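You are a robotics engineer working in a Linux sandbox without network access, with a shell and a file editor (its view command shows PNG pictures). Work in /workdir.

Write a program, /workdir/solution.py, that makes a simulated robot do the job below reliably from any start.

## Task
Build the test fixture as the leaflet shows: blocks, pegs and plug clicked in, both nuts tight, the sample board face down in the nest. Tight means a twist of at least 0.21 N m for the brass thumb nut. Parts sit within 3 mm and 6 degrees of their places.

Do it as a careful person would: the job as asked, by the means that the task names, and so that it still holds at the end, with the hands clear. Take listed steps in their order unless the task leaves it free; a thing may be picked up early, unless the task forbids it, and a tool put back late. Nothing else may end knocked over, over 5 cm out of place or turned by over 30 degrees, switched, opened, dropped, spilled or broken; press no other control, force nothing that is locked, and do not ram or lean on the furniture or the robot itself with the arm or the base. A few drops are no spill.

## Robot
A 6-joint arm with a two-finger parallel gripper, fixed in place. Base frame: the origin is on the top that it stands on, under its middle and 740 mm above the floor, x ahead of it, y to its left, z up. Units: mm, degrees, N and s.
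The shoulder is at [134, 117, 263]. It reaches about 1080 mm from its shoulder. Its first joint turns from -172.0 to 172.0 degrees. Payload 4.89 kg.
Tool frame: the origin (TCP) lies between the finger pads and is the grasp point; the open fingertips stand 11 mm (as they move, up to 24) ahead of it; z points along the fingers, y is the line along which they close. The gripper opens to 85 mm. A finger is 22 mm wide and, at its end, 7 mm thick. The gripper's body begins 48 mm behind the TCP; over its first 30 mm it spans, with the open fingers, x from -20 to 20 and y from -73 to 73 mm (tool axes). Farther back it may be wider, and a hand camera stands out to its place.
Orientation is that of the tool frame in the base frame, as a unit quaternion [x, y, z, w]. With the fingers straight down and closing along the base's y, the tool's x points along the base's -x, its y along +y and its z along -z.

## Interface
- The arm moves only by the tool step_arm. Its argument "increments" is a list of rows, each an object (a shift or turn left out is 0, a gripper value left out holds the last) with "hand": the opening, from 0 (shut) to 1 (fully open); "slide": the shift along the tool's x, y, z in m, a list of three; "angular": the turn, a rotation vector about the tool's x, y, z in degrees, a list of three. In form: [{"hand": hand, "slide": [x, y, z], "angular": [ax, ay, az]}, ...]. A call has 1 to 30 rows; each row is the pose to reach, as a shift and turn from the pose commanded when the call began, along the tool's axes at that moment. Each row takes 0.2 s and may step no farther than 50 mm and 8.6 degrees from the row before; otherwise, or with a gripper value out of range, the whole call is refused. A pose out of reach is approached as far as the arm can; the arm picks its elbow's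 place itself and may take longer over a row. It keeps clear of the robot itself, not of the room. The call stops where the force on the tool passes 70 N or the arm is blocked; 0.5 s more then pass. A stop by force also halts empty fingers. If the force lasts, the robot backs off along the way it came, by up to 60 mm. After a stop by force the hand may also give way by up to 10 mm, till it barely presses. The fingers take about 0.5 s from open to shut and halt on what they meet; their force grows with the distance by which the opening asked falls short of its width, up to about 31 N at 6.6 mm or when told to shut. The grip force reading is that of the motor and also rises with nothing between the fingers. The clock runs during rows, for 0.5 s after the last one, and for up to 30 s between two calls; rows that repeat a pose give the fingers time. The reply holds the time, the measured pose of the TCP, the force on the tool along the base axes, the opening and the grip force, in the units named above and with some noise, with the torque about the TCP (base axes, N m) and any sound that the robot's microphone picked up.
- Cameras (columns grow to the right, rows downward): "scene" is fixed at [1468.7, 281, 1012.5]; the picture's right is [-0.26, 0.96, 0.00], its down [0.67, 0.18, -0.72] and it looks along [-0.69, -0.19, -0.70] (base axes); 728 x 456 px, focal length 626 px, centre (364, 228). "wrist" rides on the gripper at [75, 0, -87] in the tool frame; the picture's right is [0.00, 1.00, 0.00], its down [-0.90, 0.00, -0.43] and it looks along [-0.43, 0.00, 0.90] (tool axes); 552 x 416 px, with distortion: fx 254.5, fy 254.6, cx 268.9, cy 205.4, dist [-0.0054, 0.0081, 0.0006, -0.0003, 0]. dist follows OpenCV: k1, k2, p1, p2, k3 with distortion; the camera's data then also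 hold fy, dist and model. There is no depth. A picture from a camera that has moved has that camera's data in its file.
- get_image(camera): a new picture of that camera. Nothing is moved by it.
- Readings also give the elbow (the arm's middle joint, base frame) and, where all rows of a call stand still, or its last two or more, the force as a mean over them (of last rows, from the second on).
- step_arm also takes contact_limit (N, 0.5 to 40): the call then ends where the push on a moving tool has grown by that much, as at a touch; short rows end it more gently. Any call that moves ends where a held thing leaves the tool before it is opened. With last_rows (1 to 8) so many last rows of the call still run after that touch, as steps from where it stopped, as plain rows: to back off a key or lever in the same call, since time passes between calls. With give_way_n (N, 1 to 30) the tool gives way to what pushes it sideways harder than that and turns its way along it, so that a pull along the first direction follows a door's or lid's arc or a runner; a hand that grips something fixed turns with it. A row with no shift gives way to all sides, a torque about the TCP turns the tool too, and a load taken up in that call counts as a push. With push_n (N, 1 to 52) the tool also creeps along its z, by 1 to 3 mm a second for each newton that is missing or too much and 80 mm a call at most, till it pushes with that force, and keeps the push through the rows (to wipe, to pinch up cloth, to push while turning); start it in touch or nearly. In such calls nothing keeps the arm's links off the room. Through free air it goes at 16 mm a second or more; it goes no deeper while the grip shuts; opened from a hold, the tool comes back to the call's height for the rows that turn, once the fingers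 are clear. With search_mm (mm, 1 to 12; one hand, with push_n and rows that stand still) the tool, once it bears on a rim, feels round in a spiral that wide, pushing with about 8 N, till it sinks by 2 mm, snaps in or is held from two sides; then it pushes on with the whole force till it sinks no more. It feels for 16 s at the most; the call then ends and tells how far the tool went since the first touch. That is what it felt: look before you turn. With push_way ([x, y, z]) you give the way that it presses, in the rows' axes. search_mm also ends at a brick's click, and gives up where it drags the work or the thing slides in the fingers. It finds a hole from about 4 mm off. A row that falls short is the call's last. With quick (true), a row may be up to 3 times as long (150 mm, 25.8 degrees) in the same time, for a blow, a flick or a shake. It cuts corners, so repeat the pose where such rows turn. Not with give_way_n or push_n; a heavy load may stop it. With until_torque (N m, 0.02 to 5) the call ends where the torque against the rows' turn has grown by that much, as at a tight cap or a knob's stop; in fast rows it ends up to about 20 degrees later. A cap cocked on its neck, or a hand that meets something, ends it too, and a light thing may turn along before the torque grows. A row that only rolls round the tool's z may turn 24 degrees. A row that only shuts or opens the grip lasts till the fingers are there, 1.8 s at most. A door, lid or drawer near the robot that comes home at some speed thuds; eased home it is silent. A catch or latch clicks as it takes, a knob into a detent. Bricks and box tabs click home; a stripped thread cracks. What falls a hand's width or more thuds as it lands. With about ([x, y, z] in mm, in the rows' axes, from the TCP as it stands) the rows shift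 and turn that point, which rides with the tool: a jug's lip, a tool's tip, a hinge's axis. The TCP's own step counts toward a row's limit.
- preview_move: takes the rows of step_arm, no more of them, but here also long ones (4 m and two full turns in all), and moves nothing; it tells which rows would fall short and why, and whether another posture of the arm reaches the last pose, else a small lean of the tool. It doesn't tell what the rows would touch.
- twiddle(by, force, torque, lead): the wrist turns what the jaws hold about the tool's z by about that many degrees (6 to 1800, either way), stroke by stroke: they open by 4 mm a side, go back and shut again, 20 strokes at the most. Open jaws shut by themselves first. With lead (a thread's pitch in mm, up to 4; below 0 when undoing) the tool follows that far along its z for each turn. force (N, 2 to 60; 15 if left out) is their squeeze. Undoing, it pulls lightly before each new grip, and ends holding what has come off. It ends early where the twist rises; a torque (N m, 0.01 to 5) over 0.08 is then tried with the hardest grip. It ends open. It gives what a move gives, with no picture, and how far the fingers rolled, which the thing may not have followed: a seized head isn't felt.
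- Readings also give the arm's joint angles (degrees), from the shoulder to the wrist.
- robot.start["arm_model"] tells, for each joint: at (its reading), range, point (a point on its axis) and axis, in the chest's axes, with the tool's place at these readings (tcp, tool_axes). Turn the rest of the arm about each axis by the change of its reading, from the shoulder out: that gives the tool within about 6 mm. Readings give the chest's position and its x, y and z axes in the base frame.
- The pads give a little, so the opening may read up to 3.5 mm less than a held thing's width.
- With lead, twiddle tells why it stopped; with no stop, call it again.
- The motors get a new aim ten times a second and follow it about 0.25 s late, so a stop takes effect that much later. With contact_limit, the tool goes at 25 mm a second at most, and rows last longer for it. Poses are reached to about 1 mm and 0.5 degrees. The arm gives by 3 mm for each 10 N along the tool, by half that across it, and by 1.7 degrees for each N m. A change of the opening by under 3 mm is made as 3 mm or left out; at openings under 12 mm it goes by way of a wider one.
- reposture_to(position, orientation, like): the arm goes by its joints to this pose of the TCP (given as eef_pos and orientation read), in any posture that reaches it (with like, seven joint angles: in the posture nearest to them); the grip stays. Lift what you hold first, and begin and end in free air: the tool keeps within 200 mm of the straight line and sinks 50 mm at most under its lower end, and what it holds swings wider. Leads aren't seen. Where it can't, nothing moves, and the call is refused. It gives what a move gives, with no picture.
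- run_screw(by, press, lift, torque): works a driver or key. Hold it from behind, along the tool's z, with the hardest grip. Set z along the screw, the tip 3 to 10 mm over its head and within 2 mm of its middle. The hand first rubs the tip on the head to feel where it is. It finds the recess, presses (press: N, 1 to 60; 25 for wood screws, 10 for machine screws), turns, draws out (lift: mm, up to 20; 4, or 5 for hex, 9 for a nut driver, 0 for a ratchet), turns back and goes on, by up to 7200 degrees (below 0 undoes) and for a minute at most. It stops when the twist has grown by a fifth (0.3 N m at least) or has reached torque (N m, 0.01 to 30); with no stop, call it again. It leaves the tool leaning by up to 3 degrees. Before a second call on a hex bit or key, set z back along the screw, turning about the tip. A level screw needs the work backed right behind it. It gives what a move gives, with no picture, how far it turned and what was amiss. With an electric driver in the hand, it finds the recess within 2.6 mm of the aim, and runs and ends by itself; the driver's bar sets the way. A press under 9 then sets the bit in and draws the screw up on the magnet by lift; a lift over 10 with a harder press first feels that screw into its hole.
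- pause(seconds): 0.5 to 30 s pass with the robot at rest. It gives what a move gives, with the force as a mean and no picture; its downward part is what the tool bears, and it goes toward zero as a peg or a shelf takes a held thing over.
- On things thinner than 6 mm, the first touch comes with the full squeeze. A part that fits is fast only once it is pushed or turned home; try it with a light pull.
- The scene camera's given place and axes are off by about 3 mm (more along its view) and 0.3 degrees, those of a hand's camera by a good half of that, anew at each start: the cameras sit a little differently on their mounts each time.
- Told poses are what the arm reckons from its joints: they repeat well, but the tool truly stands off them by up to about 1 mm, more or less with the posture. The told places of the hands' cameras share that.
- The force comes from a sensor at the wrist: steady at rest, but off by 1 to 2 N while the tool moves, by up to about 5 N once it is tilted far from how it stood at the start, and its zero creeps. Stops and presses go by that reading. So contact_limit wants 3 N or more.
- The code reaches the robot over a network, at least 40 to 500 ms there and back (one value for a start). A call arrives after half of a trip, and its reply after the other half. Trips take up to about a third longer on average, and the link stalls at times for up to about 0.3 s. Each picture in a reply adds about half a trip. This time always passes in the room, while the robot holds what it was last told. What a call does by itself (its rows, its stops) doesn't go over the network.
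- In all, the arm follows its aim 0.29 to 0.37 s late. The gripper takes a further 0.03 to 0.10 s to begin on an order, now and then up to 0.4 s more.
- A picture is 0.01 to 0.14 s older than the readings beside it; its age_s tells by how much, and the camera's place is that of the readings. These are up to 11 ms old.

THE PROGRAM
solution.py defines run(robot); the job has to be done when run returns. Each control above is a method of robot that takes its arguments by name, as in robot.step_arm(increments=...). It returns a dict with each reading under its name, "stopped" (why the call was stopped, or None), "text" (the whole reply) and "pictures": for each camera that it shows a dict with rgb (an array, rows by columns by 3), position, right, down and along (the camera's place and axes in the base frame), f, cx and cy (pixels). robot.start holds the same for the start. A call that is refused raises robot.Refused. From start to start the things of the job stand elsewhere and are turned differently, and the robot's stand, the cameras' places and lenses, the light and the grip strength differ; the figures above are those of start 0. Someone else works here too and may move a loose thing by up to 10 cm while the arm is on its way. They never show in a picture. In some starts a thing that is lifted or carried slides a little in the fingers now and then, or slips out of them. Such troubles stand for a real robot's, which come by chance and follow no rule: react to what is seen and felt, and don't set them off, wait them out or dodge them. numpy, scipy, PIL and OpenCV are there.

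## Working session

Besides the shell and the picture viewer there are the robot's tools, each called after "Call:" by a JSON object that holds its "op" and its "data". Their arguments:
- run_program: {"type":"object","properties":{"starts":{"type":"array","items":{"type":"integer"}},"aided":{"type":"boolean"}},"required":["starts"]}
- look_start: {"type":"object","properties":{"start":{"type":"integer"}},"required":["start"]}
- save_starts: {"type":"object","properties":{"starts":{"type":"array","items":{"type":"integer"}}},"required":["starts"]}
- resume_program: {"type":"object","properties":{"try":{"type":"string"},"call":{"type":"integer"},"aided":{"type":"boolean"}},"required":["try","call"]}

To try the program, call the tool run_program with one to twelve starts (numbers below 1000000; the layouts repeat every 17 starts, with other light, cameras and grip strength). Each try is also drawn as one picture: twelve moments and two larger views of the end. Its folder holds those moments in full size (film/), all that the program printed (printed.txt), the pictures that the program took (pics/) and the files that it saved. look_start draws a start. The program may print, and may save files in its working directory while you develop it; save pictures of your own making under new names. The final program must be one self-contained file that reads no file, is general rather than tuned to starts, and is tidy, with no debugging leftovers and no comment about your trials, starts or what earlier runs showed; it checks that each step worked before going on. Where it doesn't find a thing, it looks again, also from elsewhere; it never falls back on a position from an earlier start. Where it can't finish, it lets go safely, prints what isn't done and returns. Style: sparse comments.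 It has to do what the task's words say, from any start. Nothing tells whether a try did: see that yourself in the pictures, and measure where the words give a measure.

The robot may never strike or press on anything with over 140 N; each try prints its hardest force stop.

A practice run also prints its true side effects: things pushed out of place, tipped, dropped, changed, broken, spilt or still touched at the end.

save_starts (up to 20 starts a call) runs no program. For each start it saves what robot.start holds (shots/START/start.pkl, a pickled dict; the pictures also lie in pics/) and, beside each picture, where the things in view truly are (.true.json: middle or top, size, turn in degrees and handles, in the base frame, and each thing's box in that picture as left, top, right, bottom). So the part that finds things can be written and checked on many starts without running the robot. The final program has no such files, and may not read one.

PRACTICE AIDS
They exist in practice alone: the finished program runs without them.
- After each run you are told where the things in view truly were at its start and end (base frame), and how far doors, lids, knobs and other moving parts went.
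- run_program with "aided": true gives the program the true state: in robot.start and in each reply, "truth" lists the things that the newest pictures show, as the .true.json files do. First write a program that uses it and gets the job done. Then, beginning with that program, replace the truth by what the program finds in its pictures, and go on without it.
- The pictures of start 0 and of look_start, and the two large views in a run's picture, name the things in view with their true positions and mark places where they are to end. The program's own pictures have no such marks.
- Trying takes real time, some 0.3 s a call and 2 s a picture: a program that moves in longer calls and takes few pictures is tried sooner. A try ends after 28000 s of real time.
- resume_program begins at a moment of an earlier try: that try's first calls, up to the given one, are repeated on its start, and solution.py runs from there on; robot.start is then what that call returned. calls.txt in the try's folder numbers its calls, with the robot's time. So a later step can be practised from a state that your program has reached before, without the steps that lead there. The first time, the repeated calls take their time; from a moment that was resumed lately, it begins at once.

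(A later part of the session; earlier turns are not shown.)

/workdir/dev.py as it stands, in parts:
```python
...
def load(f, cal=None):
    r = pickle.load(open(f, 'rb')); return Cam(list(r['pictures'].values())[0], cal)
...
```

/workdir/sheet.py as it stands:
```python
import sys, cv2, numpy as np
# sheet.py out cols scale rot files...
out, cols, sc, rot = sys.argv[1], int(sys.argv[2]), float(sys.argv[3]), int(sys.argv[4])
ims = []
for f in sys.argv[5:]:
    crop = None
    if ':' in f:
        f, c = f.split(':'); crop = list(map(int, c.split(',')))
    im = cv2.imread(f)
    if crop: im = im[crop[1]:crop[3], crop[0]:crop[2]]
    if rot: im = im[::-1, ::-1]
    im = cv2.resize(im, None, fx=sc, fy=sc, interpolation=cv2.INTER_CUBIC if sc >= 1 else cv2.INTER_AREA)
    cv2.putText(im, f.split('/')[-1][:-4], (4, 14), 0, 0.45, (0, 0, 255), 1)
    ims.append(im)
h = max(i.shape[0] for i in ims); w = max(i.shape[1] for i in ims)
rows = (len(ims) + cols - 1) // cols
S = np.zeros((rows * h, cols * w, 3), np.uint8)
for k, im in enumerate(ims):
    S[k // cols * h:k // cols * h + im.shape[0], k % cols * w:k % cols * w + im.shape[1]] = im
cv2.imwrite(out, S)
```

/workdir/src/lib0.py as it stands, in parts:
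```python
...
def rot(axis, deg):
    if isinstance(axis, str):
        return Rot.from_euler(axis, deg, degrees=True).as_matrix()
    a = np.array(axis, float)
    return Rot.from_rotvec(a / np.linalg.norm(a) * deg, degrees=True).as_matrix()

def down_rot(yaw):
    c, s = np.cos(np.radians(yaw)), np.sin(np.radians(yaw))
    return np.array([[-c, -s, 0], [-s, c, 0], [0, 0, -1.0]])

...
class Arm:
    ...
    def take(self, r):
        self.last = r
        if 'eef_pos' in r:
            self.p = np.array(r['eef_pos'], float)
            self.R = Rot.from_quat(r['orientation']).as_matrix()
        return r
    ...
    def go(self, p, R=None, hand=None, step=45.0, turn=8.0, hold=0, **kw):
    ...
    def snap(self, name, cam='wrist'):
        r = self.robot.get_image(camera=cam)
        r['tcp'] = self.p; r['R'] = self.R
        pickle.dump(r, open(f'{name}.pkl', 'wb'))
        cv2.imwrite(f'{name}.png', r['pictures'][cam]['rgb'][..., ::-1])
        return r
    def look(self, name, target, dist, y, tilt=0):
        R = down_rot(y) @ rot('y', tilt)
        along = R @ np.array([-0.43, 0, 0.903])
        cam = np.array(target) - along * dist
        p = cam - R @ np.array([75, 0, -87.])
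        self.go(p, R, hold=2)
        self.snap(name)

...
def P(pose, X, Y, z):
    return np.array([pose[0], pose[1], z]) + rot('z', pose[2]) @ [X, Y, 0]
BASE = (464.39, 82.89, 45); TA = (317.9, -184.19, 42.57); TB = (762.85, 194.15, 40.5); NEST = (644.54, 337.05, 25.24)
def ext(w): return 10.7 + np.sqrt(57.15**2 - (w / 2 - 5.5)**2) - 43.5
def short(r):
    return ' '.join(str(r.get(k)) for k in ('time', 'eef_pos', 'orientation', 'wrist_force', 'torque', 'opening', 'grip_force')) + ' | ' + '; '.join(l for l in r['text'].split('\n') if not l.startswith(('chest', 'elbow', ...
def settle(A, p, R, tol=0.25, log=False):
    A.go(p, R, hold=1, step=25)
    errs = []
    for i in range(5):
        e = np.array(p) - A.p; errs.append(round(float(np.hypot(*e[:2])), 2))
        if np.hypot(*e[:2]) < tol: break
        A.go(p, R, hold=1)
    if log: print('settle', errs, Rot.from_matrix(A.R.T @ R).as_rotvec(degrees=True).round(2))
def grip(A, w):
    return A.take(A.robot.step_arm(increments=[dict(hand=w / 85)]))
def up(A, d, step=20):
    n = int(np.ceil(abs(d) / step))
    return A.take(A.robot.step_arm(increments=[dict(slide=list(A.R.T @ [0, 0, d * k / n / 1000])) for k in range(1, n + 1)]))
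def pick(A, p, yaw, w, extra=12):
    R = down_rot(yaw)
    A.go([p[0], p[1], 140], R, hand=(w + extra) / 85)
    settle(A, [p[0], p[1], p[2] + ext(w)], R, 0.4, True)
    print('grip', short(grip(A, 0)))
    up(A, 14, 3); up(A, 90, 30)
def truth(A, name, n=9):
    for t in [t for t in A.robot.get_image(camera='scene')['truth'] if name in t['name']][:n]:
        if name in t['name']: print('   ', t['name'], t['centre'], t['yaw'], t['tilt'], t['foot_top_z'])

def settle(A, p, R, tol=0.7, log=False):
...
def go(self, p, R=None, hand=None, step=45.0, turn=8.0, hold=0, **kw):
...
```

View /workdir/v/all.png

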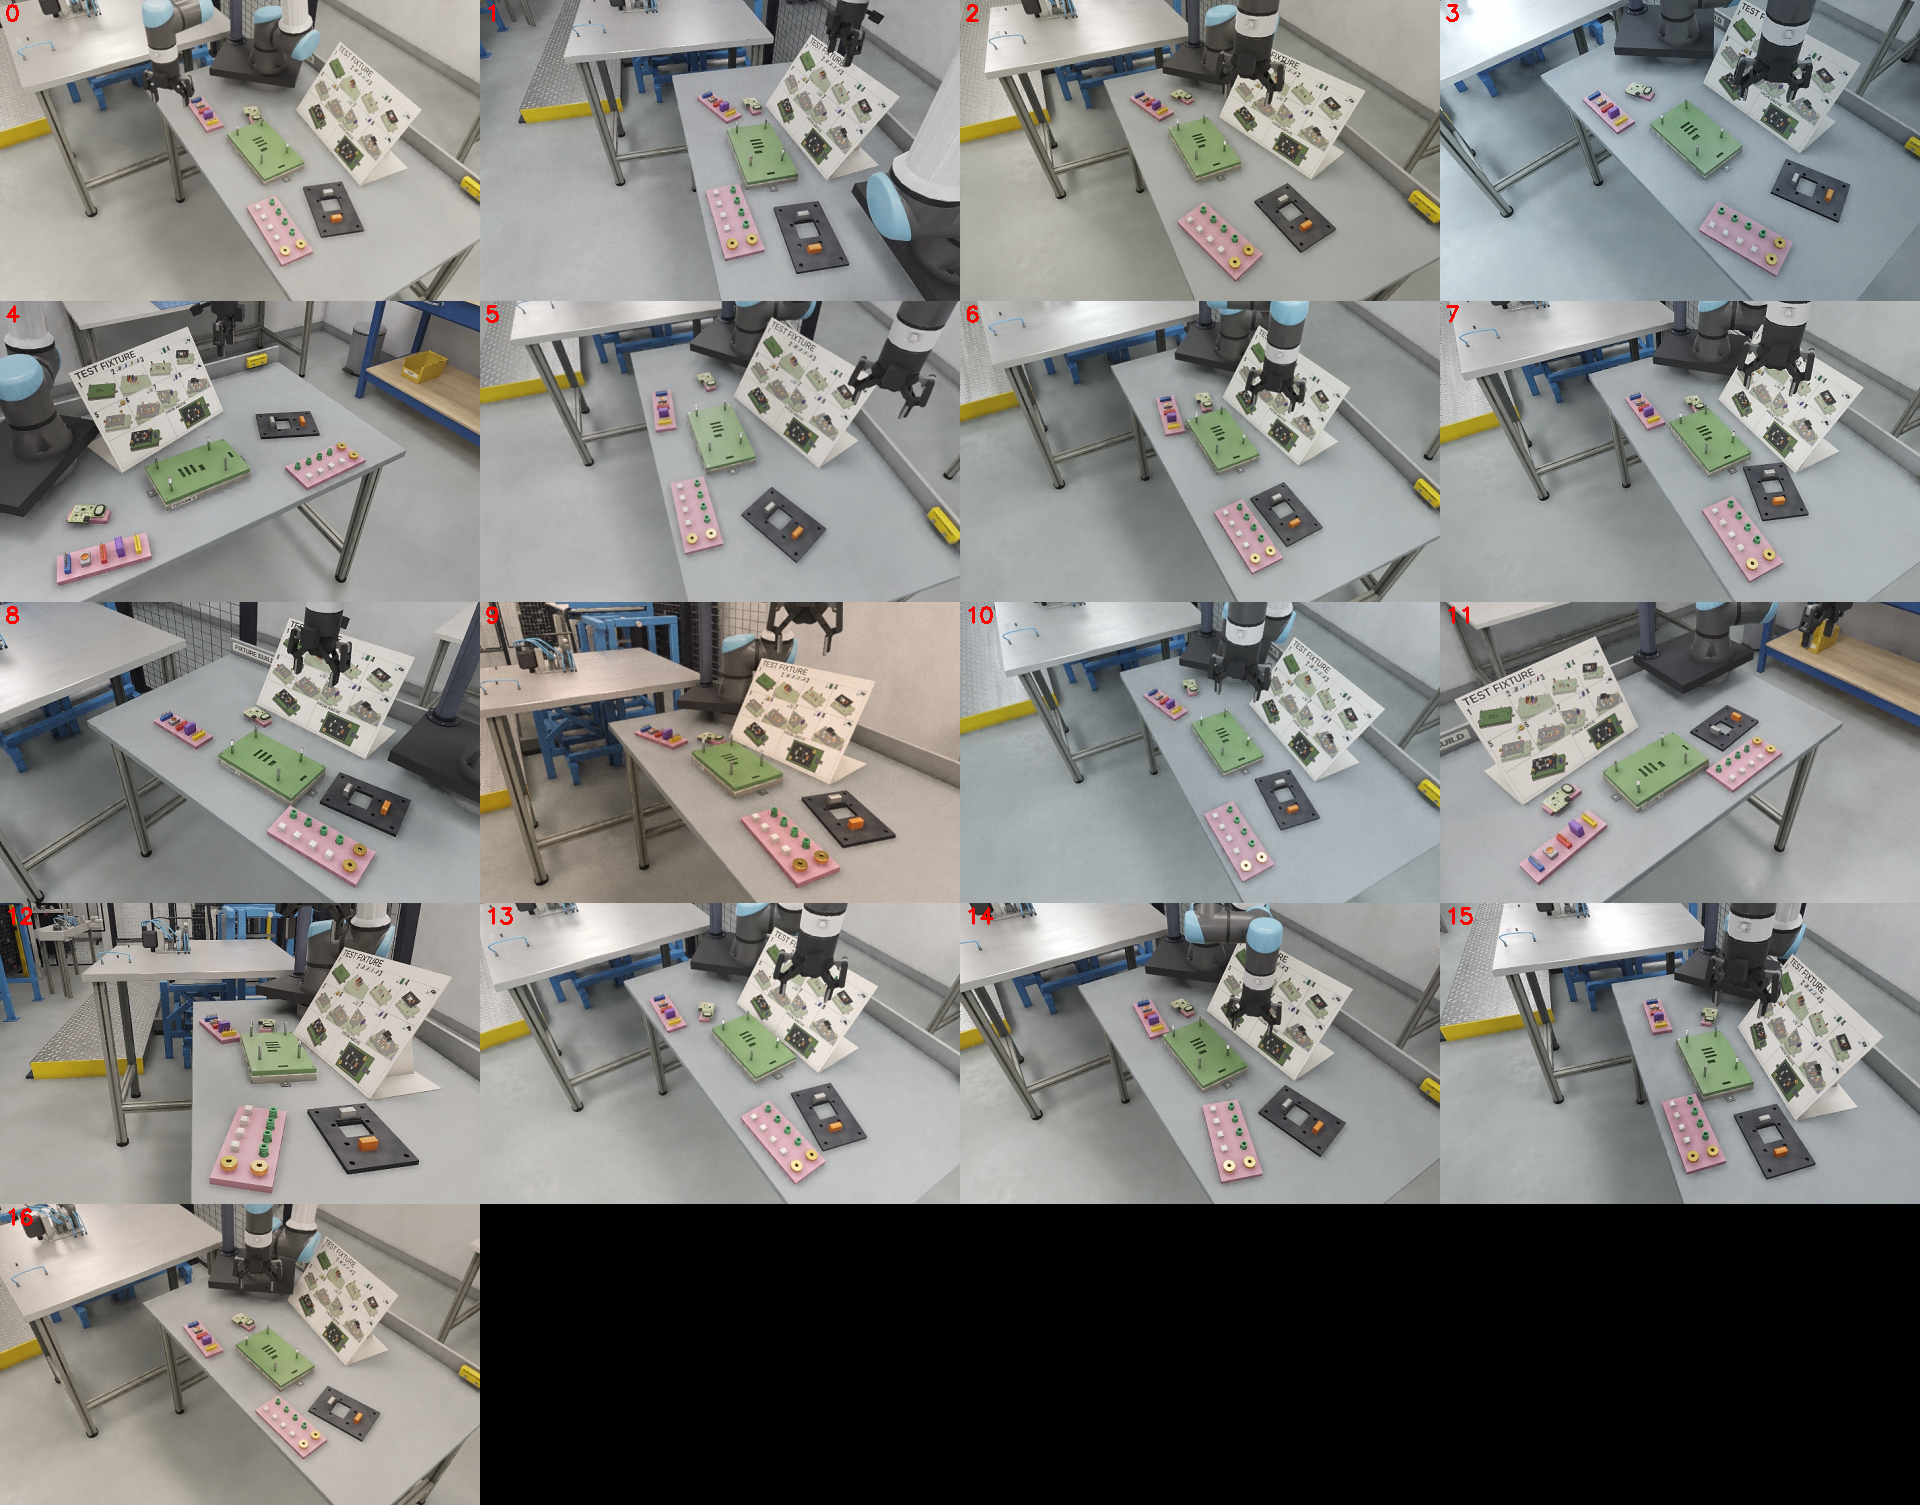

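View /workdir/v/leaf0.png

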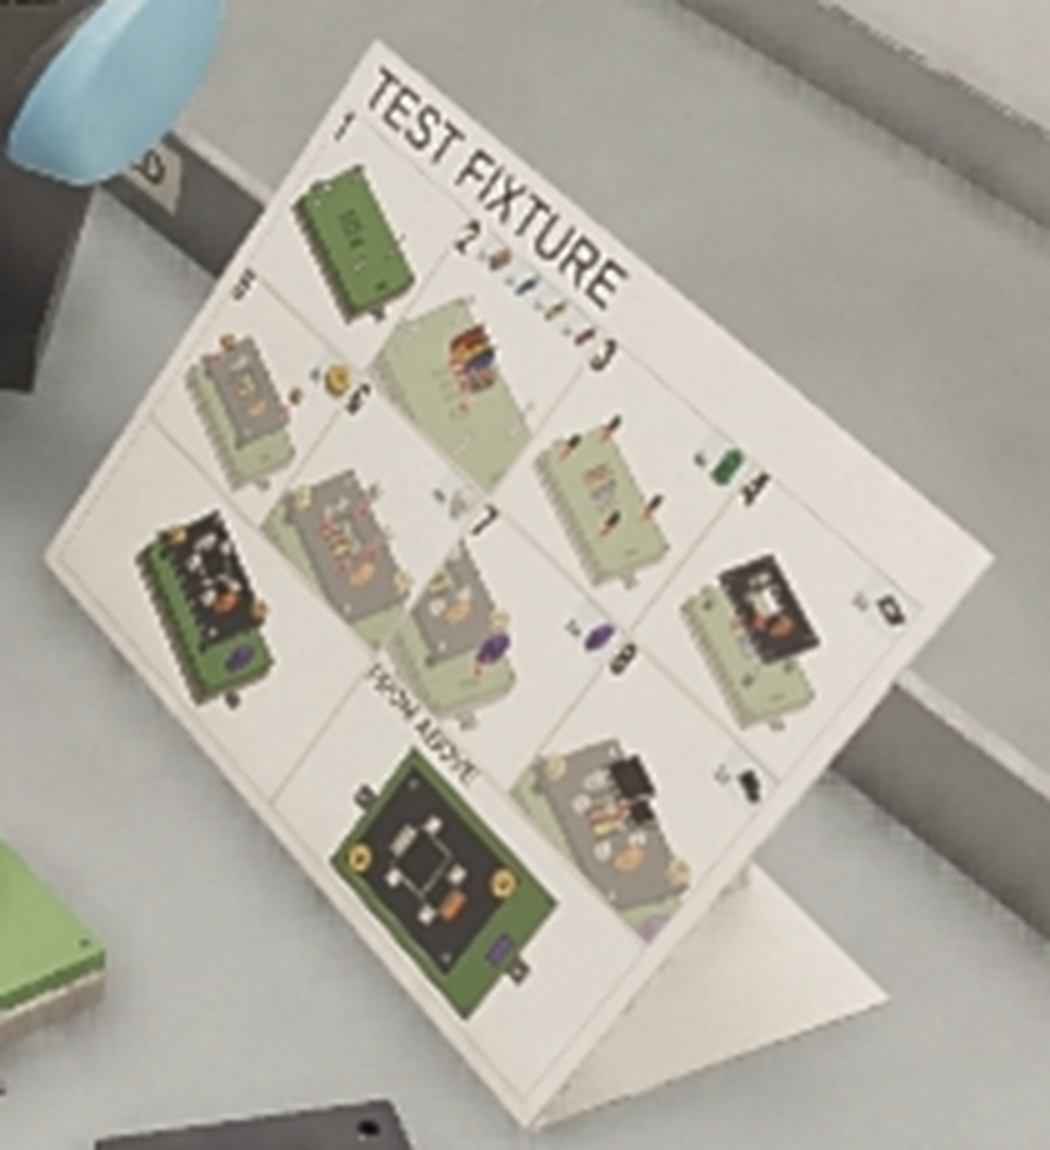

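```bash
cd /workdir && ls runs/00[3-9]*/ | head -150; tail -30 runs/009_start0/calls.txt | cut -c1-200
```

```text
runs/003_start0/:
base_a.pkl
base_a.png
base_b.pkl
base_b.png
base_c.pkl
base_c.png
board_a.pkl
board_a.png
calls.txt
film
film.png
leaf_160_150.pkl
leaf_160_150.png
leaf_160_230.pkl
leaf_160_230.png
leaf_160_80.pkl
leaf_160_80.png
leaf_265_150.pkl
leaf_265_150.png
leaf_265_230.pkl
leaf_265_230.png
leaf_265_80.pkl
leaf_265_80.png
leaf_360_150.pkl
leaf_360_150.png
leaf_360_230.pkl
leaf_360_230.png
leaf_70_150.pkl
leaf_70_150.png
leaf_70_230.pkl
leaf_70_230.png
leaf_all.pkl
leaf_all.png
nest_a.pkl
nest_a.png
pics
printed.txt
solution.py
tray1_a.pkl
tray1_a.png
tray1_b.pkl
tray1_b.png
tray1_c.pkl
tray1_c.png
tray2_a.pkl
tray2_a.png
tray2_b.pkl
tray2_b.png
tray2_c.pkl
tray2_c.png

runs/004_start0/:
b_a.pkl
b_a.png
b_b.pkl
b_b.png
b_c.pkl
b_c.png
calls.txt
film
film.png
n_a.pkl
n_a.png
n_b.pkl
n_b.png
n_c.pkl
n_c.png
pics
printed.txt
sc.pkl
sc.png
solution.py
t2_a.pkl
t2_a.png
t2_b.pkl
t2_b.png
t2_c.pkl
t2_c.png

runs/005_start0/:
base0.pkl
base0.png
base1.pkl
base1.png
base2.pkl
base2.png
base3.pkl
base3.png
base4.pkl
base4.png
base5.pkl
base5.png
base6.pkl
base6.png
base7.pkl
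base7.png
base8.pkl
base8.png
base9.pkl
base9.png
brd0.pkl
brd0.png
brd1.pkl
brd1.png
brd2.pkl
brd2.png
calls.txt
film
film.png
nest0.pkl
nest0.png
nest1.pkl
nest1.png
nest2.pkl
nest2.png
nest3.pkl
nest3.png
pics
printed.txt
sc.pkl
sc.png
sc2.pkl
sc2.png
solution.py
tra0.pkl
tra0.png
tra1.pkl
tra1.png
tra2.pkl
tra2.png
trb0.pkl
trb0.png
trb1.pkl
trb1.png
trb2.pkl
trb2.png

runs/006_start0/:
calls.txt
film
film.png
g0.pkl
g0.png
g1.pkl
g1.png
g2.pkl
g2.png
g3.pkl
g3.png
175 330.1 s step_arm
176 336.3 s step_arm
177 336.7 s get_image
178 379.4 s twiddle
179 379.9 s get_image
180 430.6 s twiddle
181 431.0 s get_image
182 464.8 s twiddle
183 465.2 s get_image
184 465.8 s get_image
185 467.6 s step_arm
186 471.9 s step_arm
187 473.9 s step_arm
188 475.3 s step_arm
189 477.3 s step_arm
190 479.1 s step_arm
191 482.3 s step_arm
192 483.9 s step_arm
193 503.2 s step_arm
194 503.5 s get_image
195 545.9 s twiddle
196 546.2 s get_image
197 597.0 s twiddle
198 597.4 s get_image
199 648.3 s twiddle
200 648.7 s get_image
201 671.0 s twiddle
202 671.4 s get_image
203 671.9 s get_image
204 673.8 s step_arm
```

```bash
cd /workdir && python sheet.py v/a.png 3 1.2 0 runs/005_start0/brd0.png runs/005_start0/brd1.png runs/005_start0/brd2.png runs/004_start0/b_a.png runs/004_start0/b_b.png runs/004_start0/b_c.png runs/003_start0/leaf_265_80.png runs/003_start0/leaf_160_80.png runs/003_start0/leaf_360_150.png
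```

```text
(no output)
```

View /workdir/v/a.png

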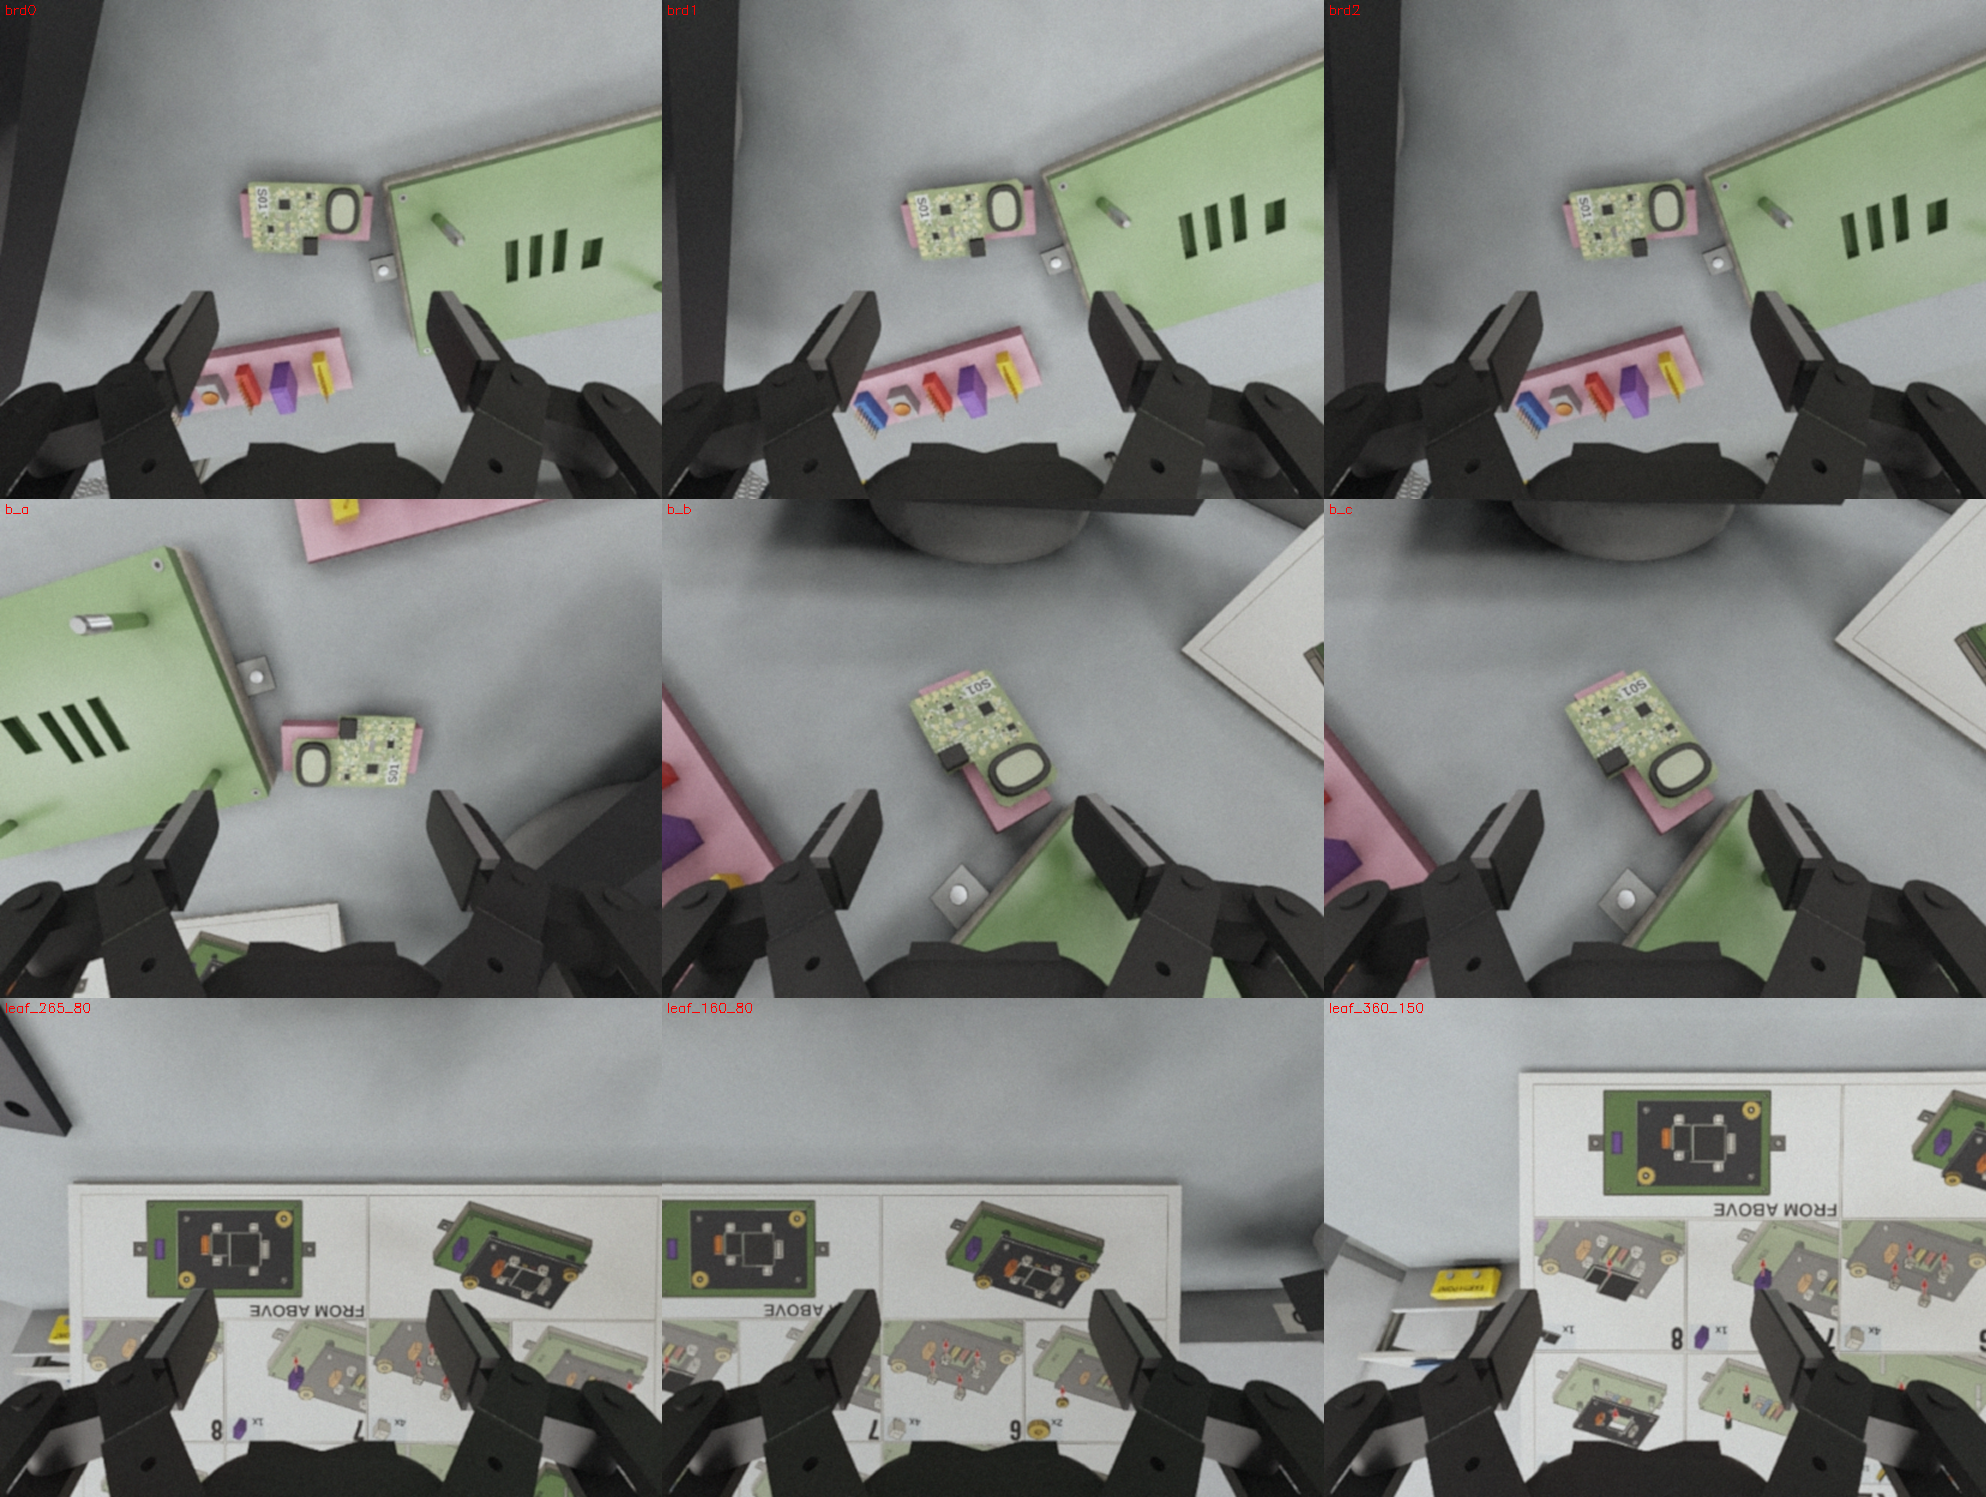

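```bash
cd /workdir && python - <<'E'
import json,glob,numpy as np
for s in range(17):
    T={}
    for f in glob.glob(f'shots/{s}/pics/*.true.json'):
        for t in json.load(open(f))['things']:
            T[(t['name'],tuple(t['centre']))]=t
    o=[]
    for t in T.values():
        r=np.hypot(t['centre'][0]-60,t['centre'][1])
        if r<350 or r>800: o.append('%s r%.0f (%d,%d) y%d'%(t['name'].split()[0],r,t['centre'][0],t['centre'][1],t['yaw']))
    print(s,' | '.join(o))
E
cat > src/ex9.py <<'E'
def run(robot):
    A = Arm(robot)
    up(A, 40)
    for k, (X, Y, h, off) in enumerate(((-30, 36, 135, 2.5), (-30, -36, 135, -2.5), (30, 19, 45, -1), (30, -36, 45, -1))):
        print('== peg', k)
        y0 = TB[2] + 90
        o0 = rot('z', y0) @ [off, 0, 0]; o1 = rot('z', h) @ [off, 0, 0]
        pick(A, P(TB, -85 + 40 * k, -25, 16) + o0, y0, 14, 10)
        if k == 0: A.snap('peg')
        A.go(P(BASE, X - 17.5, Y, 150), down_rot(h))
        settle(A, P(BASE, X - 17.5, Y, 66 + 8 + 2 + 2 + ext(14)) + o1, down_rot(h), log=True)
        if k == 0: A.snap('peg_h')
        print(short(A.take(robot.step_arm(increments=[{}] * 3, push_n=30, search_mm=3))))
        if k == 0: A.snap('peg_i')
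        print(short(grip(A, 20))); up(A, 60)
    truth(A, 'peg')
    print('== plug')
    pick(A, P(TA, 38, 0, 24), TA[2], 34)
    A.snap('plug')
    A.go(P(BASE, -150, -50, 190), down_rot(45))
    A.go(P(BASE, 106.5, 0, 190), down_rot(45))
    settle(A, P(BASE, 106.5, 0, 34 + 10 + 10 + ext(34)), down_rot(45), log=True)
    print(short(A.take(robot.step_arm(increments=[{}] * 3, push_n=30, search_mm=3))))
    print(short(grip(A, 44))); up(A, 80)
    truth(A, 'plug')
    for i, h in enumerate((45, 135, -45)):
        A.look(f'done{i}', P(BASE, -17.5, 0, 66), 170, h, -20)
    c = P(BASE, -97.5, -50, 0)
    A.go([c[0], c[1], 150], down_rot(90), hand=40 / 85)
    settle(A, [c[0], c[1], 70 + ext(27.5)], down_rot(90), log=True)
    print(short(grip(A, 0)))
    for i in range(14):
        r = A.take(robot.step_arm(increments=[dict(angular=[0, 0, 1.0])]))
        print(short(r)[:200])
        if abs(r['torque'][2]) > 0.4: break
    print(short(A.take(robot.pause(seconds=2))))
    print(short(grip(A, 40))); up(A, 80)
E
cat src/lib0.py src/ex9.py > solution.py
```

```text
0 sample r224 (284,-3) y-61 | red r317 (318,-185) y43 | yellow r341 (374,-134) y43 | blue r311 (262,-236) y43 | coil r312 (290,-211) y43 | brass r815 (842,229) y41
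1 nest r275 (286,-156) y87 | red r829 (390,-760) y113 | blue r905 (420,-830) y113 | coil r867 (405,-795) y113
2 sample r180 (205,-106) y-22 | red r313 (302,-199) y64 | yellow r305 (335,-131) y64 | blue r340 (269,-268) y64 | coil r325 (286,-234) y64 | brass r829 (830,306) y63
3 sample r241 (271,-117) y-23 | brass r830 (840,285) y61
4 green r800 (817,259) y46 | sample r234 (253,-132) y-77 | brass r864 (885,258) y46 | brass r841 (849,292) y46 | white r824 (853,224) y46
5 sample r194 (227,-99) y-40
6 green r802 (800,309) y46 | sample r237 (293,-42) y-57 | blue r333 (339,-181) y34 | coil r348 (370,-159) y34 | brass r865 (868,308) y46 | brass r845 (832,343) y46 | white r823 (836,274) y46
7 sample r228 (288,-7) y-54 | blue r346 (317,-231) y46 | coil r350 (344,-204) y46 | brass r843 (857,275) y43 | brass r824 (823,311) y43 | white r801 (823,243) y43
8 nest r286 (259,-206) y99 | red r837 (367,-779) y90 | blue r908 (367,-855) y90 | coil r873 (367,-817) y90
9 sample r218 (274,-43) y-21 | red r328 (300,-223) y66 | yellow r312 (331,-154) y66 | coil r342 (285,-258) y66 | brass r827 (833,293) y40 | brass r812 (801,332) y40
10 sample r209 (208,-147) y-58 | red r348 (337,-210) y63 | yellow r343 (372,-142) y63 | brass r862 (883,255) y46 | brass r839 (847,290) y46 | white r821 (850,222) y46
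11 nest r301 (306,-174) y97 | red r834 (367,-775) y99 | blue r908 (379,-850) y99 | coil r870 (373,-812) y99
12 green r816 (818,301) y27 | sample r225 (271,-79) y-61 | brass r867 (882,277) y27 | brass r862 (860,322) y27 | white r821 (840,256) y27
13 sample r285 (323,-110) y-83 | brass r834 (854,254) y47 | brass r810 (817,288) y47
14 sample r196 (251,-43) y-39 | red r305 (331,-139) y38 | yellow r344 (391,-92) y38 | blue r281 (271,-186) y38 | coil r291 (301,-163) y38
15 sample r180 (238,-26) y-78 | red r329 (320,-201) y42 | yellow r349 (376,-149) y42 | blue r324 (264,-252) y42 | coil r324 (292,-226) y42
16 sample r224 (278,-53) y-39
```

Call:
{"op": "resume_program", "data": {"try": "runs/009_start0", "call": 204, "aided": true}}

```text
start 0: the program ran to its end; ended at 725 s after 92 calls; force stops 0; side effects: none; picture: runs/012_start0/film.png
truly, at the start (base frame, mm): nest plate middle [645.0, 337.0, 16.0], turned 25.0 degrees; green spring middle [683.0, 158.0, 19.0], turned 41.0 degrees; green spring middle [713.0, 184.0, 19.0], turned 41.0 degrees; green spring middle [743.0, 210.0, 19.0], turned 41.0 degrees; green spring middle [774.0, 236.0, 19.0], turned 41.0 degrees; sample board middle [284.0, -3.0, 19.0], turned -61.0 degrees; red probe block middle [318.0, -185.0, 23.0], turned 43.0 degrees; yellow probe block middle [374.0, -134.0, 23.0], turned 43.0 degrees; blue probe block middle [262.0, -236.0, 23.0], turned 43.0 degrees; coil coupler middle [290.0, -211.0, 19.0], turned 43.0 degrees; brass thumb nut middle [842.0, 229.0, 21.0], turned 41.0 degrees; brass thumb nut middle [810.0, 267.0, 21.0], turned 41.0 degrees; white guide peg middle [715.0, 120.0, 18.0], turned 41.0 degrees; white guide peg middle [745.0, 146.0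, 18.0], turned 41.0 degrees; white guide peg middle [776.0, 172.0, 18.0], turned 41.0 degrees; white guide peg middle [806.0, 198.0, 18.0], turned 41.0 degrees
truly, at the end (base frame, mm): nest plate middle [453.0, 71.0, 72.0], turned 45.0 degrees; sample board middle [284.0, -3.0, 19.0], turned -61.0 degrees; red probe block middle [432.0, 50.0, 43.0], turned 45.0 degrees; yellow probe block middle [444.0, 62.0, 43.0], turned 46.0 degrees; blue probe block middle [456.0, 74.0, 43.0], turned 44.0 degrees; coil coupler middle [478.0, 85.0, 39.0], turned 45.0 degrees; brass thumb nut middle [431.0, -21.0, 73.0], turned -58.0 degrees; brass thumb nut middle [810.0, 267.0, 21.0], turned 41.0 degrees; white guide peg middle [406.0, 75.0, 71.0], turned 45.0 degrees; white guide peg middle [457.0, 24.0, 71.0], turned 45.0 degrees; white guide peg middle [461.0, 105.0, 71.0], turned -45.0 degrees; white guide peg middle [499.0, 66.0, 71.0], turned -45.0 degrees; coding plug middle [540.0, 158.0, 47.0], turned 45.0 degrees; sample rest middle [284.0, -3.0, 7.0], turned 29.0 degrees; probe block holder middle [318.0, -185.0, 7.0], turned 43.0 degrees; leaflet middle [306.0, 357.0, 133.0], turned 39.0 degrees
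grip 651.9 [345.5, -158.7, 47.6] [-0.363, 0.932, -0.001, 0.003] [0.4, 0.9, -1.3] [-0.11, 0.06, -0.01] 34.0 30.3 | 
settle [0.72, 0.9, 0.5] [ 0.26 -0.02  0.28]
673.0 [539.1, 158.4, 67.3] [-0.385, 0.923, -0.002, 0.001] [0.4, 1.3, 0.7] [-0.12, -0.03, 0.02] 34.0 30.6 | the tool went since the first touch: [-0.3, 0.1, -6.2]; heard: snap; stopped in row 3: it sank and bears again, or is held from two sides; the commanded pose is now the measured one
674.5 [539.1, 158.4, 67.2] [-0.385, 0.923, -0.002, 0.001] [0.1, 0.8, -0.8] [-0.11, 0.03, 0.02] 44.0 0.0 | 
    coding plug [540.0, 158.0, 47.0] 45.0 0 [26.0, 68.0]
settle [0.35] [-0.16  0.   -0.16]
701.5 [430.2, -21.5, 93.6] [-0.706, 0.708, -0.001, 0.001] [-3.1, 0.5, 0.3] [-0.1, -0.03, 0.02] 26.8 30.5 | 
702.7 [430.2, -21.5, 93.6] [-0.704, 0.71, -0.001, 0.001] [-4.6, -1.2, -0.2] [0.0, -0.03, 0.08] 26.8 30.5 | 
703.9 [430.2, -21.5, 93.6] [-0.697, 0.718, -0.001, 0.001] [-4.5, -1.0, -0.5] [-0.04, -0.05, 0.11] 26.8 30.9 | 
705.1 [430.2, -21.5, 93.6] [-0.691, 0.722, -0.001, 0.001] [-5.1, -0.7, -0.1] [-0.06, -0.07, 0.11] 26.8 30.7 | 
706.4 [430.2, -21.5, 93.6] [-0.684, 0.73, -0.002, 0.001] [-4.0, -1.2, -0.2] [0.02, 0.05, 0.14] 26.8 30.5 | 
707.6 [430.2, -21.5, 93.6] [-0.678, 0.735, -0.002, 0.001] [-5.0, 0.0, 0.7] [-0.13, -0.08, 0.13] 26.8 30.8 | 
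708.8 [430.2, -21.4, 93.6] [-0.672, 0.741, -0.003, 0.0] [-4.6, -0.4, -0.1] [-0.06, -0.07, 0.15] 26.8 30.9 | 
710.0 [430.2, -21.4, 93.6] [-0.666, 0.746, -0.002, 0.0] [-4.1, -0.4, 0.3] [-0.06, 0.0, 0.13] 26.8 30.8 | 
711.4 [430.2, -21.4, 93.6] [-0.659, 0.752, -0.003, -0.001] [-4.2, -0.1, 0.3] [-0.09, -0.03, 0.15] 26.8 31.1 | 
712.6 [430.2, -21.3, 93.5] [-0.653, 0.758, -0.003, -0.001] [-3.6, 0.0, -0.6] [-0.11, 0.02, 0.15] 26.8 30.3 | 
713.8 [430.2, -21.3, 93.5] [-0.646, 0.763, -0.002, -0.001] [-3.9, 0.3, 0.9] [-0.14, 0.05, 0.18] 26.8 31.2 | 
715.1 [430.2, -21.3, 93.5] [-0.64, 0.768, -0.003, -0.002] [-3.6, -0.6, -0.1] [-0.02, 0.02, 0.15] 26.8 30.9 | 
716.3 [430.2, -21.3, 93.5] [-0.633, 0.774, -0.002, -0.003] [-3.8, 0.5, -0.7] [-0.18, -0.05, 0.2] 26.8 31.0 | 
717.5 [430.2, -21.3, 93.5] [-0.625, 0.781, -0.002, -0.003] [-3.8, 0.1, 0.0] [-0.07, 0.01, 0.22] 27.2 30.9 | 
718.8 [430.2, -21.3, 93.5] [-0.62, 0.785, -0.003, -0.003] [-3.5, -0.9, -0.7] [0.04, 0.0, 0.2] 27.2 30.7 | 
721.6 [430.2, -21.3, 93.5] [-0.618, 0.786, -0.003, -0.003] [-4.2, 0.2, 1.0] [-0.09, 0.0, 0.12] 27.2 30.7 | 
723.1 [431.4, -21.2, 93.5] [-0.618, 0.786, -0.003, -0.003] [-1.0, 0.2, -0.5] [-0.02, -0.14, 0.02] 40.4 0.1 |
```

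```bash
cd /workdir && cut -c1-260 runs/012_start0/printed.txt | head -50; head -3 runs/012_start0/calls.txt; sed -n 200,210p runs/012_start0/calls.txt; cut -c1-330 runs/009_start0/printed.txt | tail -32; python sheet.py v/a.png 3 1.2 0 runs/012_start0/{peg,peg_h,peg_i,done0,done1,done2}.png
```

```text
== peg 0
settle [0.55] [-0.1   0.05  0.21]
grip 544.6 [712.4, 122.1, 40.5] [0.909, -0.417, -0.004, 0.001] [0.3, -0.2, -0.4] [0.01, 0.04, 0.02] 14.0 30.8 | 
settle [0.86, 0.39] [ 0.36 -0.03  0.33]
560.2 [403.2, 76.6, 94.2] [0.925, -0.38, -0.001, 0.0] [0.2, -0.4, 0.9] [0.0, 0.0, 0.02] 14.0 30.9 | the tool went since the first touch: [0.0, -0.1, -5.6]; heard: snap; stopped in row 3: it sank and bears again, or is held from two sides; the commanded pose is
562.3 [403.2, 76.6, 94.1] [0.925, -0.38, -0.001, 0.0] [0.4, 0.2, -1.2] [-0.02, 0.07, 0.03] 20.0 0.1 | 
== peg 1
settle [0.82, 0.28] [ 0.02 -0.51 -0.19]
grip 571.5 [746.8, 144.2, 40.8] [0.907, -0.42, 0.001, 0.004] [-0.2, -0.3, -1.3] [0.05, -0.05, 0.02] 14.0 30.5 | 
settle [0.61] [-0.11  0.04  0.08]
587.1 [457.6, 23.2, 93.8] [0.923, -0.384, 0.006, 0.012] [-0.2, 0.3, 0.0] [-0.04, 0.01, 0.02] 14.0 30.1 | the tool went since the first touch: [-0.1, 1.0, -6.0]; heard: snap; stopped in row 3: it sank and bears again, or is held from two sides; the commanded po
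588.5 [457.6, 23.2, 93.8] [0.923, -0.384, 0.006, 0.012] [0.1, 0.5, -2.1] [-0.09, 0.04, 0.02] 20.0 0.0 | 
== peg 2
settle [0.43] [ 0.06 -0.15  0.06]
grip 596.3 [776.4, 170.9, 40.7] [0.908, -0.418, 0.001, 0.001] [-0.6, 0.0, -0.9] [0.01, -0.08, 0.02] 14.0 30.9 | 
settle [0.39] [0.17 0.19 0.28]
614.8 [457.3, 102.7, 93.2] [-0.387, 0.922, 0.014, 0.012] [0.9, 0.4, 1.2] [-0.05, 0.09, 0.02] 14.0 30.6 | the tool went since the first touch: [-1.0, -0.9, -6.0]; heard: snap; stopped in row 3: it sank and bears again, or is held from two sides; the commanded p
616.2 [457.3, 102.7, 93.2] [-0.387, 0.922, 0.014, 0.012] [0.6, 0.2, -1.0] [-0.02, 0.09, 0.01] 20.0 0.0 | 
== peg 3
settle [0.33] [-0.1   0.05 -0.04]
grip 625.1 [806.1, 196.9, 40.6] [0.908, -0.419, 0.001, -0.002] [0.1, -0.1, -1.2] [0.02, 0.03, 0.01] 14.0 31.0 | 
settle [0.28] [-0.19  0.17  0.03]
639.0 [497.4, 65.1, 93.2] [-0.383, 0.924, 0.005, 0.004] [-0.9, 1.5, 0.9] [-0.11, -0.11, 0.01] 14.0 31.4 | the tool went since the first touch: [-0.1, -0.3, -6.0]; heard: snap; stopped in row 3: it sank and bears again, or is held from two sides; the commanded 
640.4 [497.5, 65.3, 92.2] [-0.383, 0.924, 0.005, 0.004] [0.1, 1.0, -1.2] [-0.13, 0.02, 0.02] 20.0 0.1 | 
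    white guide peg [406.0, 75.0, 71.0] 45.0 0 [59.0, 83.0]
    white guide peg [457.0, 24.0, 71.0] 45.0 0 [59.0, 83.0]
    white guide peg [461.0, 105.0, 71.0] -45.0 1 [59.0, 83.0]
    white guide peg [499.0, 66.0, 71.0] -45.0 0 [59.0, 83.0]
== plug
settle [0.78, 1.33, 0.5] [-0.23  0.28 -0.01]
grip 651.9 [345.5, -158.7, 47.6] [-0.363, 0.932, -0.001, 0.003] [0.4, 0.9, -1.3] [-0.11, 0.06, -0.01] 34.0 30.3 | 
settle [0.72, 0.9, 0.5] [ 0.26 -0.02  0.28]
673.0 [539.1, 158.4, 67.3] [-0.385, 0.923, -0.002, 0.001] [0.4, 1.3, 0.7] [-0.12, -0.03, 0.02] 34.0 30.6 | the tool went since the first touch: [-0.3, 0.1, -6.2]; heard: snap; stopped in row 3: it sank and bears again, or is held from two sides; the commanded 
674.5 [539.1, 158.4, 67.2] [-0.385, 0.923, -0.002, 0.001] [0.1, 0.8, -0.8] [-0.11, 0.03, 0.02] 44.0 0.0 | 
    coding plug [540.0, 158.0, 47.0] 45.0 0 [26.0, 68.0]
settle [0.35] [-0.16  0.   -0.16]
701.5 [430.2, -21.5, 93.6] [-0.706, 0.708, -0.001, 0.001] [-3.1, 0.5, 0.3] [-0.1, -0.03, 0.02] 26.8 30.5 | 
702.7 [430.2, -21.5, 93.6] [-0.704, 0.71, -0.001, 0.001] [-4.6, -1.2, -0.2] [0.0, -0.03, 0.08] 26.8 30.5 | 
703.9 [430.2, -21.5, 93.6] [-0.697, 0.718, -0.001, 0.001] [-4.5, -1.0, -0.5] [-0.04, -0.05, 0.11] 26.8 30.9 | 
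705.1 [430.2, -21.5, 93.6] [-0.691, 0.722, -0.001, 0.001] [-5.1, -0.7, -0.1] [-0.06, -0.07, 0.11] 26.8 30.7 | 
706.4 [430.2, -21.5, 93.6] [-0.684, 0.73, -0.002, 0.001] [-4.0, -1.2, -0.2] [0.02, 0.05, 0.14] 26.8 30.5 | 
707.6 [430.2, -21.5, 93.6] [-0.678, 0.735, -0.002, 0.001] [-5.0, 0.0, 0.7] [-0.13, -0.08, 0.13] 26.8 30.8 | 
708.8 [430.2, -21.4, 93.6] [-0.672, 0.741, -0.003, 0.0] [-4.6, -0.4, -0.1] [-0.06, -0.07, 0.15] 26.8 30.9 | 
710.0 [430.2, -21.4, 93.6] [-0.666, 0.746, -0.002, 0.0] [-4.1, -0.4, 0.3] [-0.06, 0.0, 0.13] 26.8 30.8 | 
711.4 [430.2, -21.4, 93.6] [-0.659, 0.752, -0.003, -0.001] [-4.2, -0.1, 0.3] [-0.09, -0.03, 0.15] 26.8 31.1 | 
712.6 [430.2, -21.3, 93.5] [-0.653, 0.758, -0.003, -0.001] [-3.6, 0.0, -0.6] [-0.11, 0.02, 0.15] 26.8 30.3 | 
713.8 [430.2, -21.3, 93.5] [-0.646, 0.763, -0.002, -0.001] [-3.9, 0.3, 0.9] [-0.14, 0.05, 0.18] 26.8 31.2 | 
715.1 [430.2, -21.3, 93.5] [-0.64, 0.768, -0.003, -0.002] [-3.6, -0.6, -0.1] [-0.02, 0.02, 0.15] 26.8 30.9 | 
716.3 [430.2, -21.3, 93.5] [-0.633, 0.774, -0.002, -0.003] [-3.8, 0.5, -0.7] [-0.18, -0.05, 0.2] 26.8 31.0 | 
717.5 [430.2, -21.3, 93.5] [-0.625, 0.781, -0.002, -0.003] [-3.8, 0.1, 0.0] [-0.07, 0.01, 0.22] 27.2 30.9 | 
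1 2.3 s step_arm
2 4.6 s step_arm
3 6.0 s step_arm
200 525.0 s get_image
201 527.8 s twiddle
202 528.1 s get_image
203 528.6 s get_image
204 530.5 s step_arm
205 531.9 s step_arm
206 537.0 s step_arm
207 540.8 s step_arm
208 542.9 s step_arm
209 544.6 s step_arm
210 546.7 s step_arm
settle [0.09] [0.   0.   0.03]
336.3 [430.2, -21.0, 101.2] [-0.388, 0.922, -0.002, 0.003] [1.0, -0.8, -0.2] [0.0, -0.02, 0.02] 27.2 30.7 | the tool went since the first touch: [-0.3, 0.0, -0.1]; stopped in row 3: it sank and bears again, or is held from two sides; the commanded pose is now the measured one
    brass thumb nut [431.0, -21.0, 81.0] -57.0 0 [73.0, 88.0]
    brass thumb nut [810.0, 267.0, 21.0] 41.0 0 [13.0, 28.0]
379.4 [430.0, -21.1, 97.8] [0.921, 0.389, 0.002, 0.006] [0.2, -0.4, -1.4] [0.07, 0.03, 0.0] 41.2 0.1 | fingers rolled: 720.0; strokes: 5
    brass thumb nut [431.0, -21.0, 78.0] -58.0 0 [71.0, 86.0]
    brass thumb nut [810.0, 267.0, 21.0] 41.0 0 [13.0, 28.0]
430.6 [430.4, -20.7, 95.3] [0.92, 0.392, -0.001, 0.007] [0.2, 0.0, -1.6] [0.01, 0.05, 0.0] 41.2 0.0 | fingers rolled: 720.0; strokes: 5
    brass thumb nut [431.0, -21.0, 76.0] -59.0 0 [68.0, 83.0]
    brass thumb nut [810.0, 267.0, 21.0] 41.0 0 [13.0, 28.0]
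464.8 [430.7, -20.3, 92.2] [-0.057, 0.998, -0.011, 0.004] [0.3, -0.6, -1.8] [0.09, 0.06, 0.01] 29.2 0.0 | stops so far: 1, the hardest at 70 N; stopped: the force on the tool passed its limit at 70 N (the readings are from after the stop); the commanded pose is now the measured one; fingers rolled: 400.0; strokes: 3
    brass thumb nut [431.0, -21.0, 75.0] -98.0 0 [67.0, 82.0]
    brass thumb nut [810.0, 267.0, 21.0] 41.0 0 [13.0, 28.0]
== nut 1
settle [0.36] [-0.31  0.14 -0.4 ]
grip 475.3 [809.6, 266.8, 41.4] [0.907, -0.422, 0.0, -0.003] [-0.8, -0.2, -0.6] [0.02, -0.08, 0.02] 28.0 31.0 | stops so far: 1, the hardest at 70 N
settle [0.58] [ 0.15 -0.06  0.03]
503.2 [472.1, 161.5, 101.4] [-0.35, 0.937, 0.007, 0.004] [3.0, 3.9, -2.4] [0.0, 0.07, 0.0] 27.6 31.1 | the tool went since the first touch: [-0.5, -0.7, -0.2]; stops so far: 1, the hardest at 70 N
    brass thumb nut [431.0, -21.0, 75.0] -98.0 0 [67.0, 82.0]
    brass thumb nut [474.0, 162.0, 83.0] -43.0 0 [75.0, 90.0]
545.9 [472.9, 163.1, 99.0] [0.936, 0.352, 0.005, -0.002] [-0.1, 0.4, -1.6] [-0.04, 0.0, 0.01] 42.4 0.0 | stops so far: 1, the hardest at 70 N; fingers rolled: 720.0; strokes: 5
    brass thumb nut [431.0, -21.0, 75.0] -98.0 0 [67.0, 82.0]
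    brass thumb nut [474.0, 163.0, 79.0] -37.0 0 [72.0, 87.0]
597.0 [472.3, 162.6, 96.3] [0.934, 0.357, 0.011, 0.003] [0.6, -0.2, -1.6] [0.05, 0.1, 0.01] 41.2 0.0 | stops so far: 1, the hardest at 70 N; fingers rolled: 720.0; strokes: 5
    brass thumb nut [431.0, -21.0, 75.0] -98.0 0 [67.0, 82.0]
    brass thumb nut [474.0, 163.0, 77.0] -33.0 0 [69.0, 84.0]
648.3 [472.2, 162.4, 93.6] [0.934, 0.357, 0.011, 0.009] [-0.2, -0.1, -0.6] [0.02, -0.01, 0.02] 41.2 0.0 | stops so far: 1, the hardest at 70 N; fingers rolled: 720.0; strokes: 5
    brass thumb nut [431.0, -21.0, 75.0] -98.0 0 [67.0, 82.0]
    brass thumb nut [474.0, 163.0, 74.0] -33.0 0 [67.0, 82.0]
671.0 [472.8, 162.7, 92.3] [-0.274, 0.962, -0.007, 0.01] [0.6, 1.0, -1.1] [-0.06, 0.05, -0.01] 27.2 30.6 | stops so far: 2, the hardest at 70 N; stopped: the force on the tool passed its limit at 70 N (the readings are from after the stop); the commanded pose is now the measured one; fingers rolled: 190.0; strokes: 2
    brass thumb nut [431.0, -21.0, 75.0] -98.0 0 [67.0, 82.0]
    brass thumb nut [474.0, 163.0, 73.0] 137.0 0 [66.0, 81.0]
```

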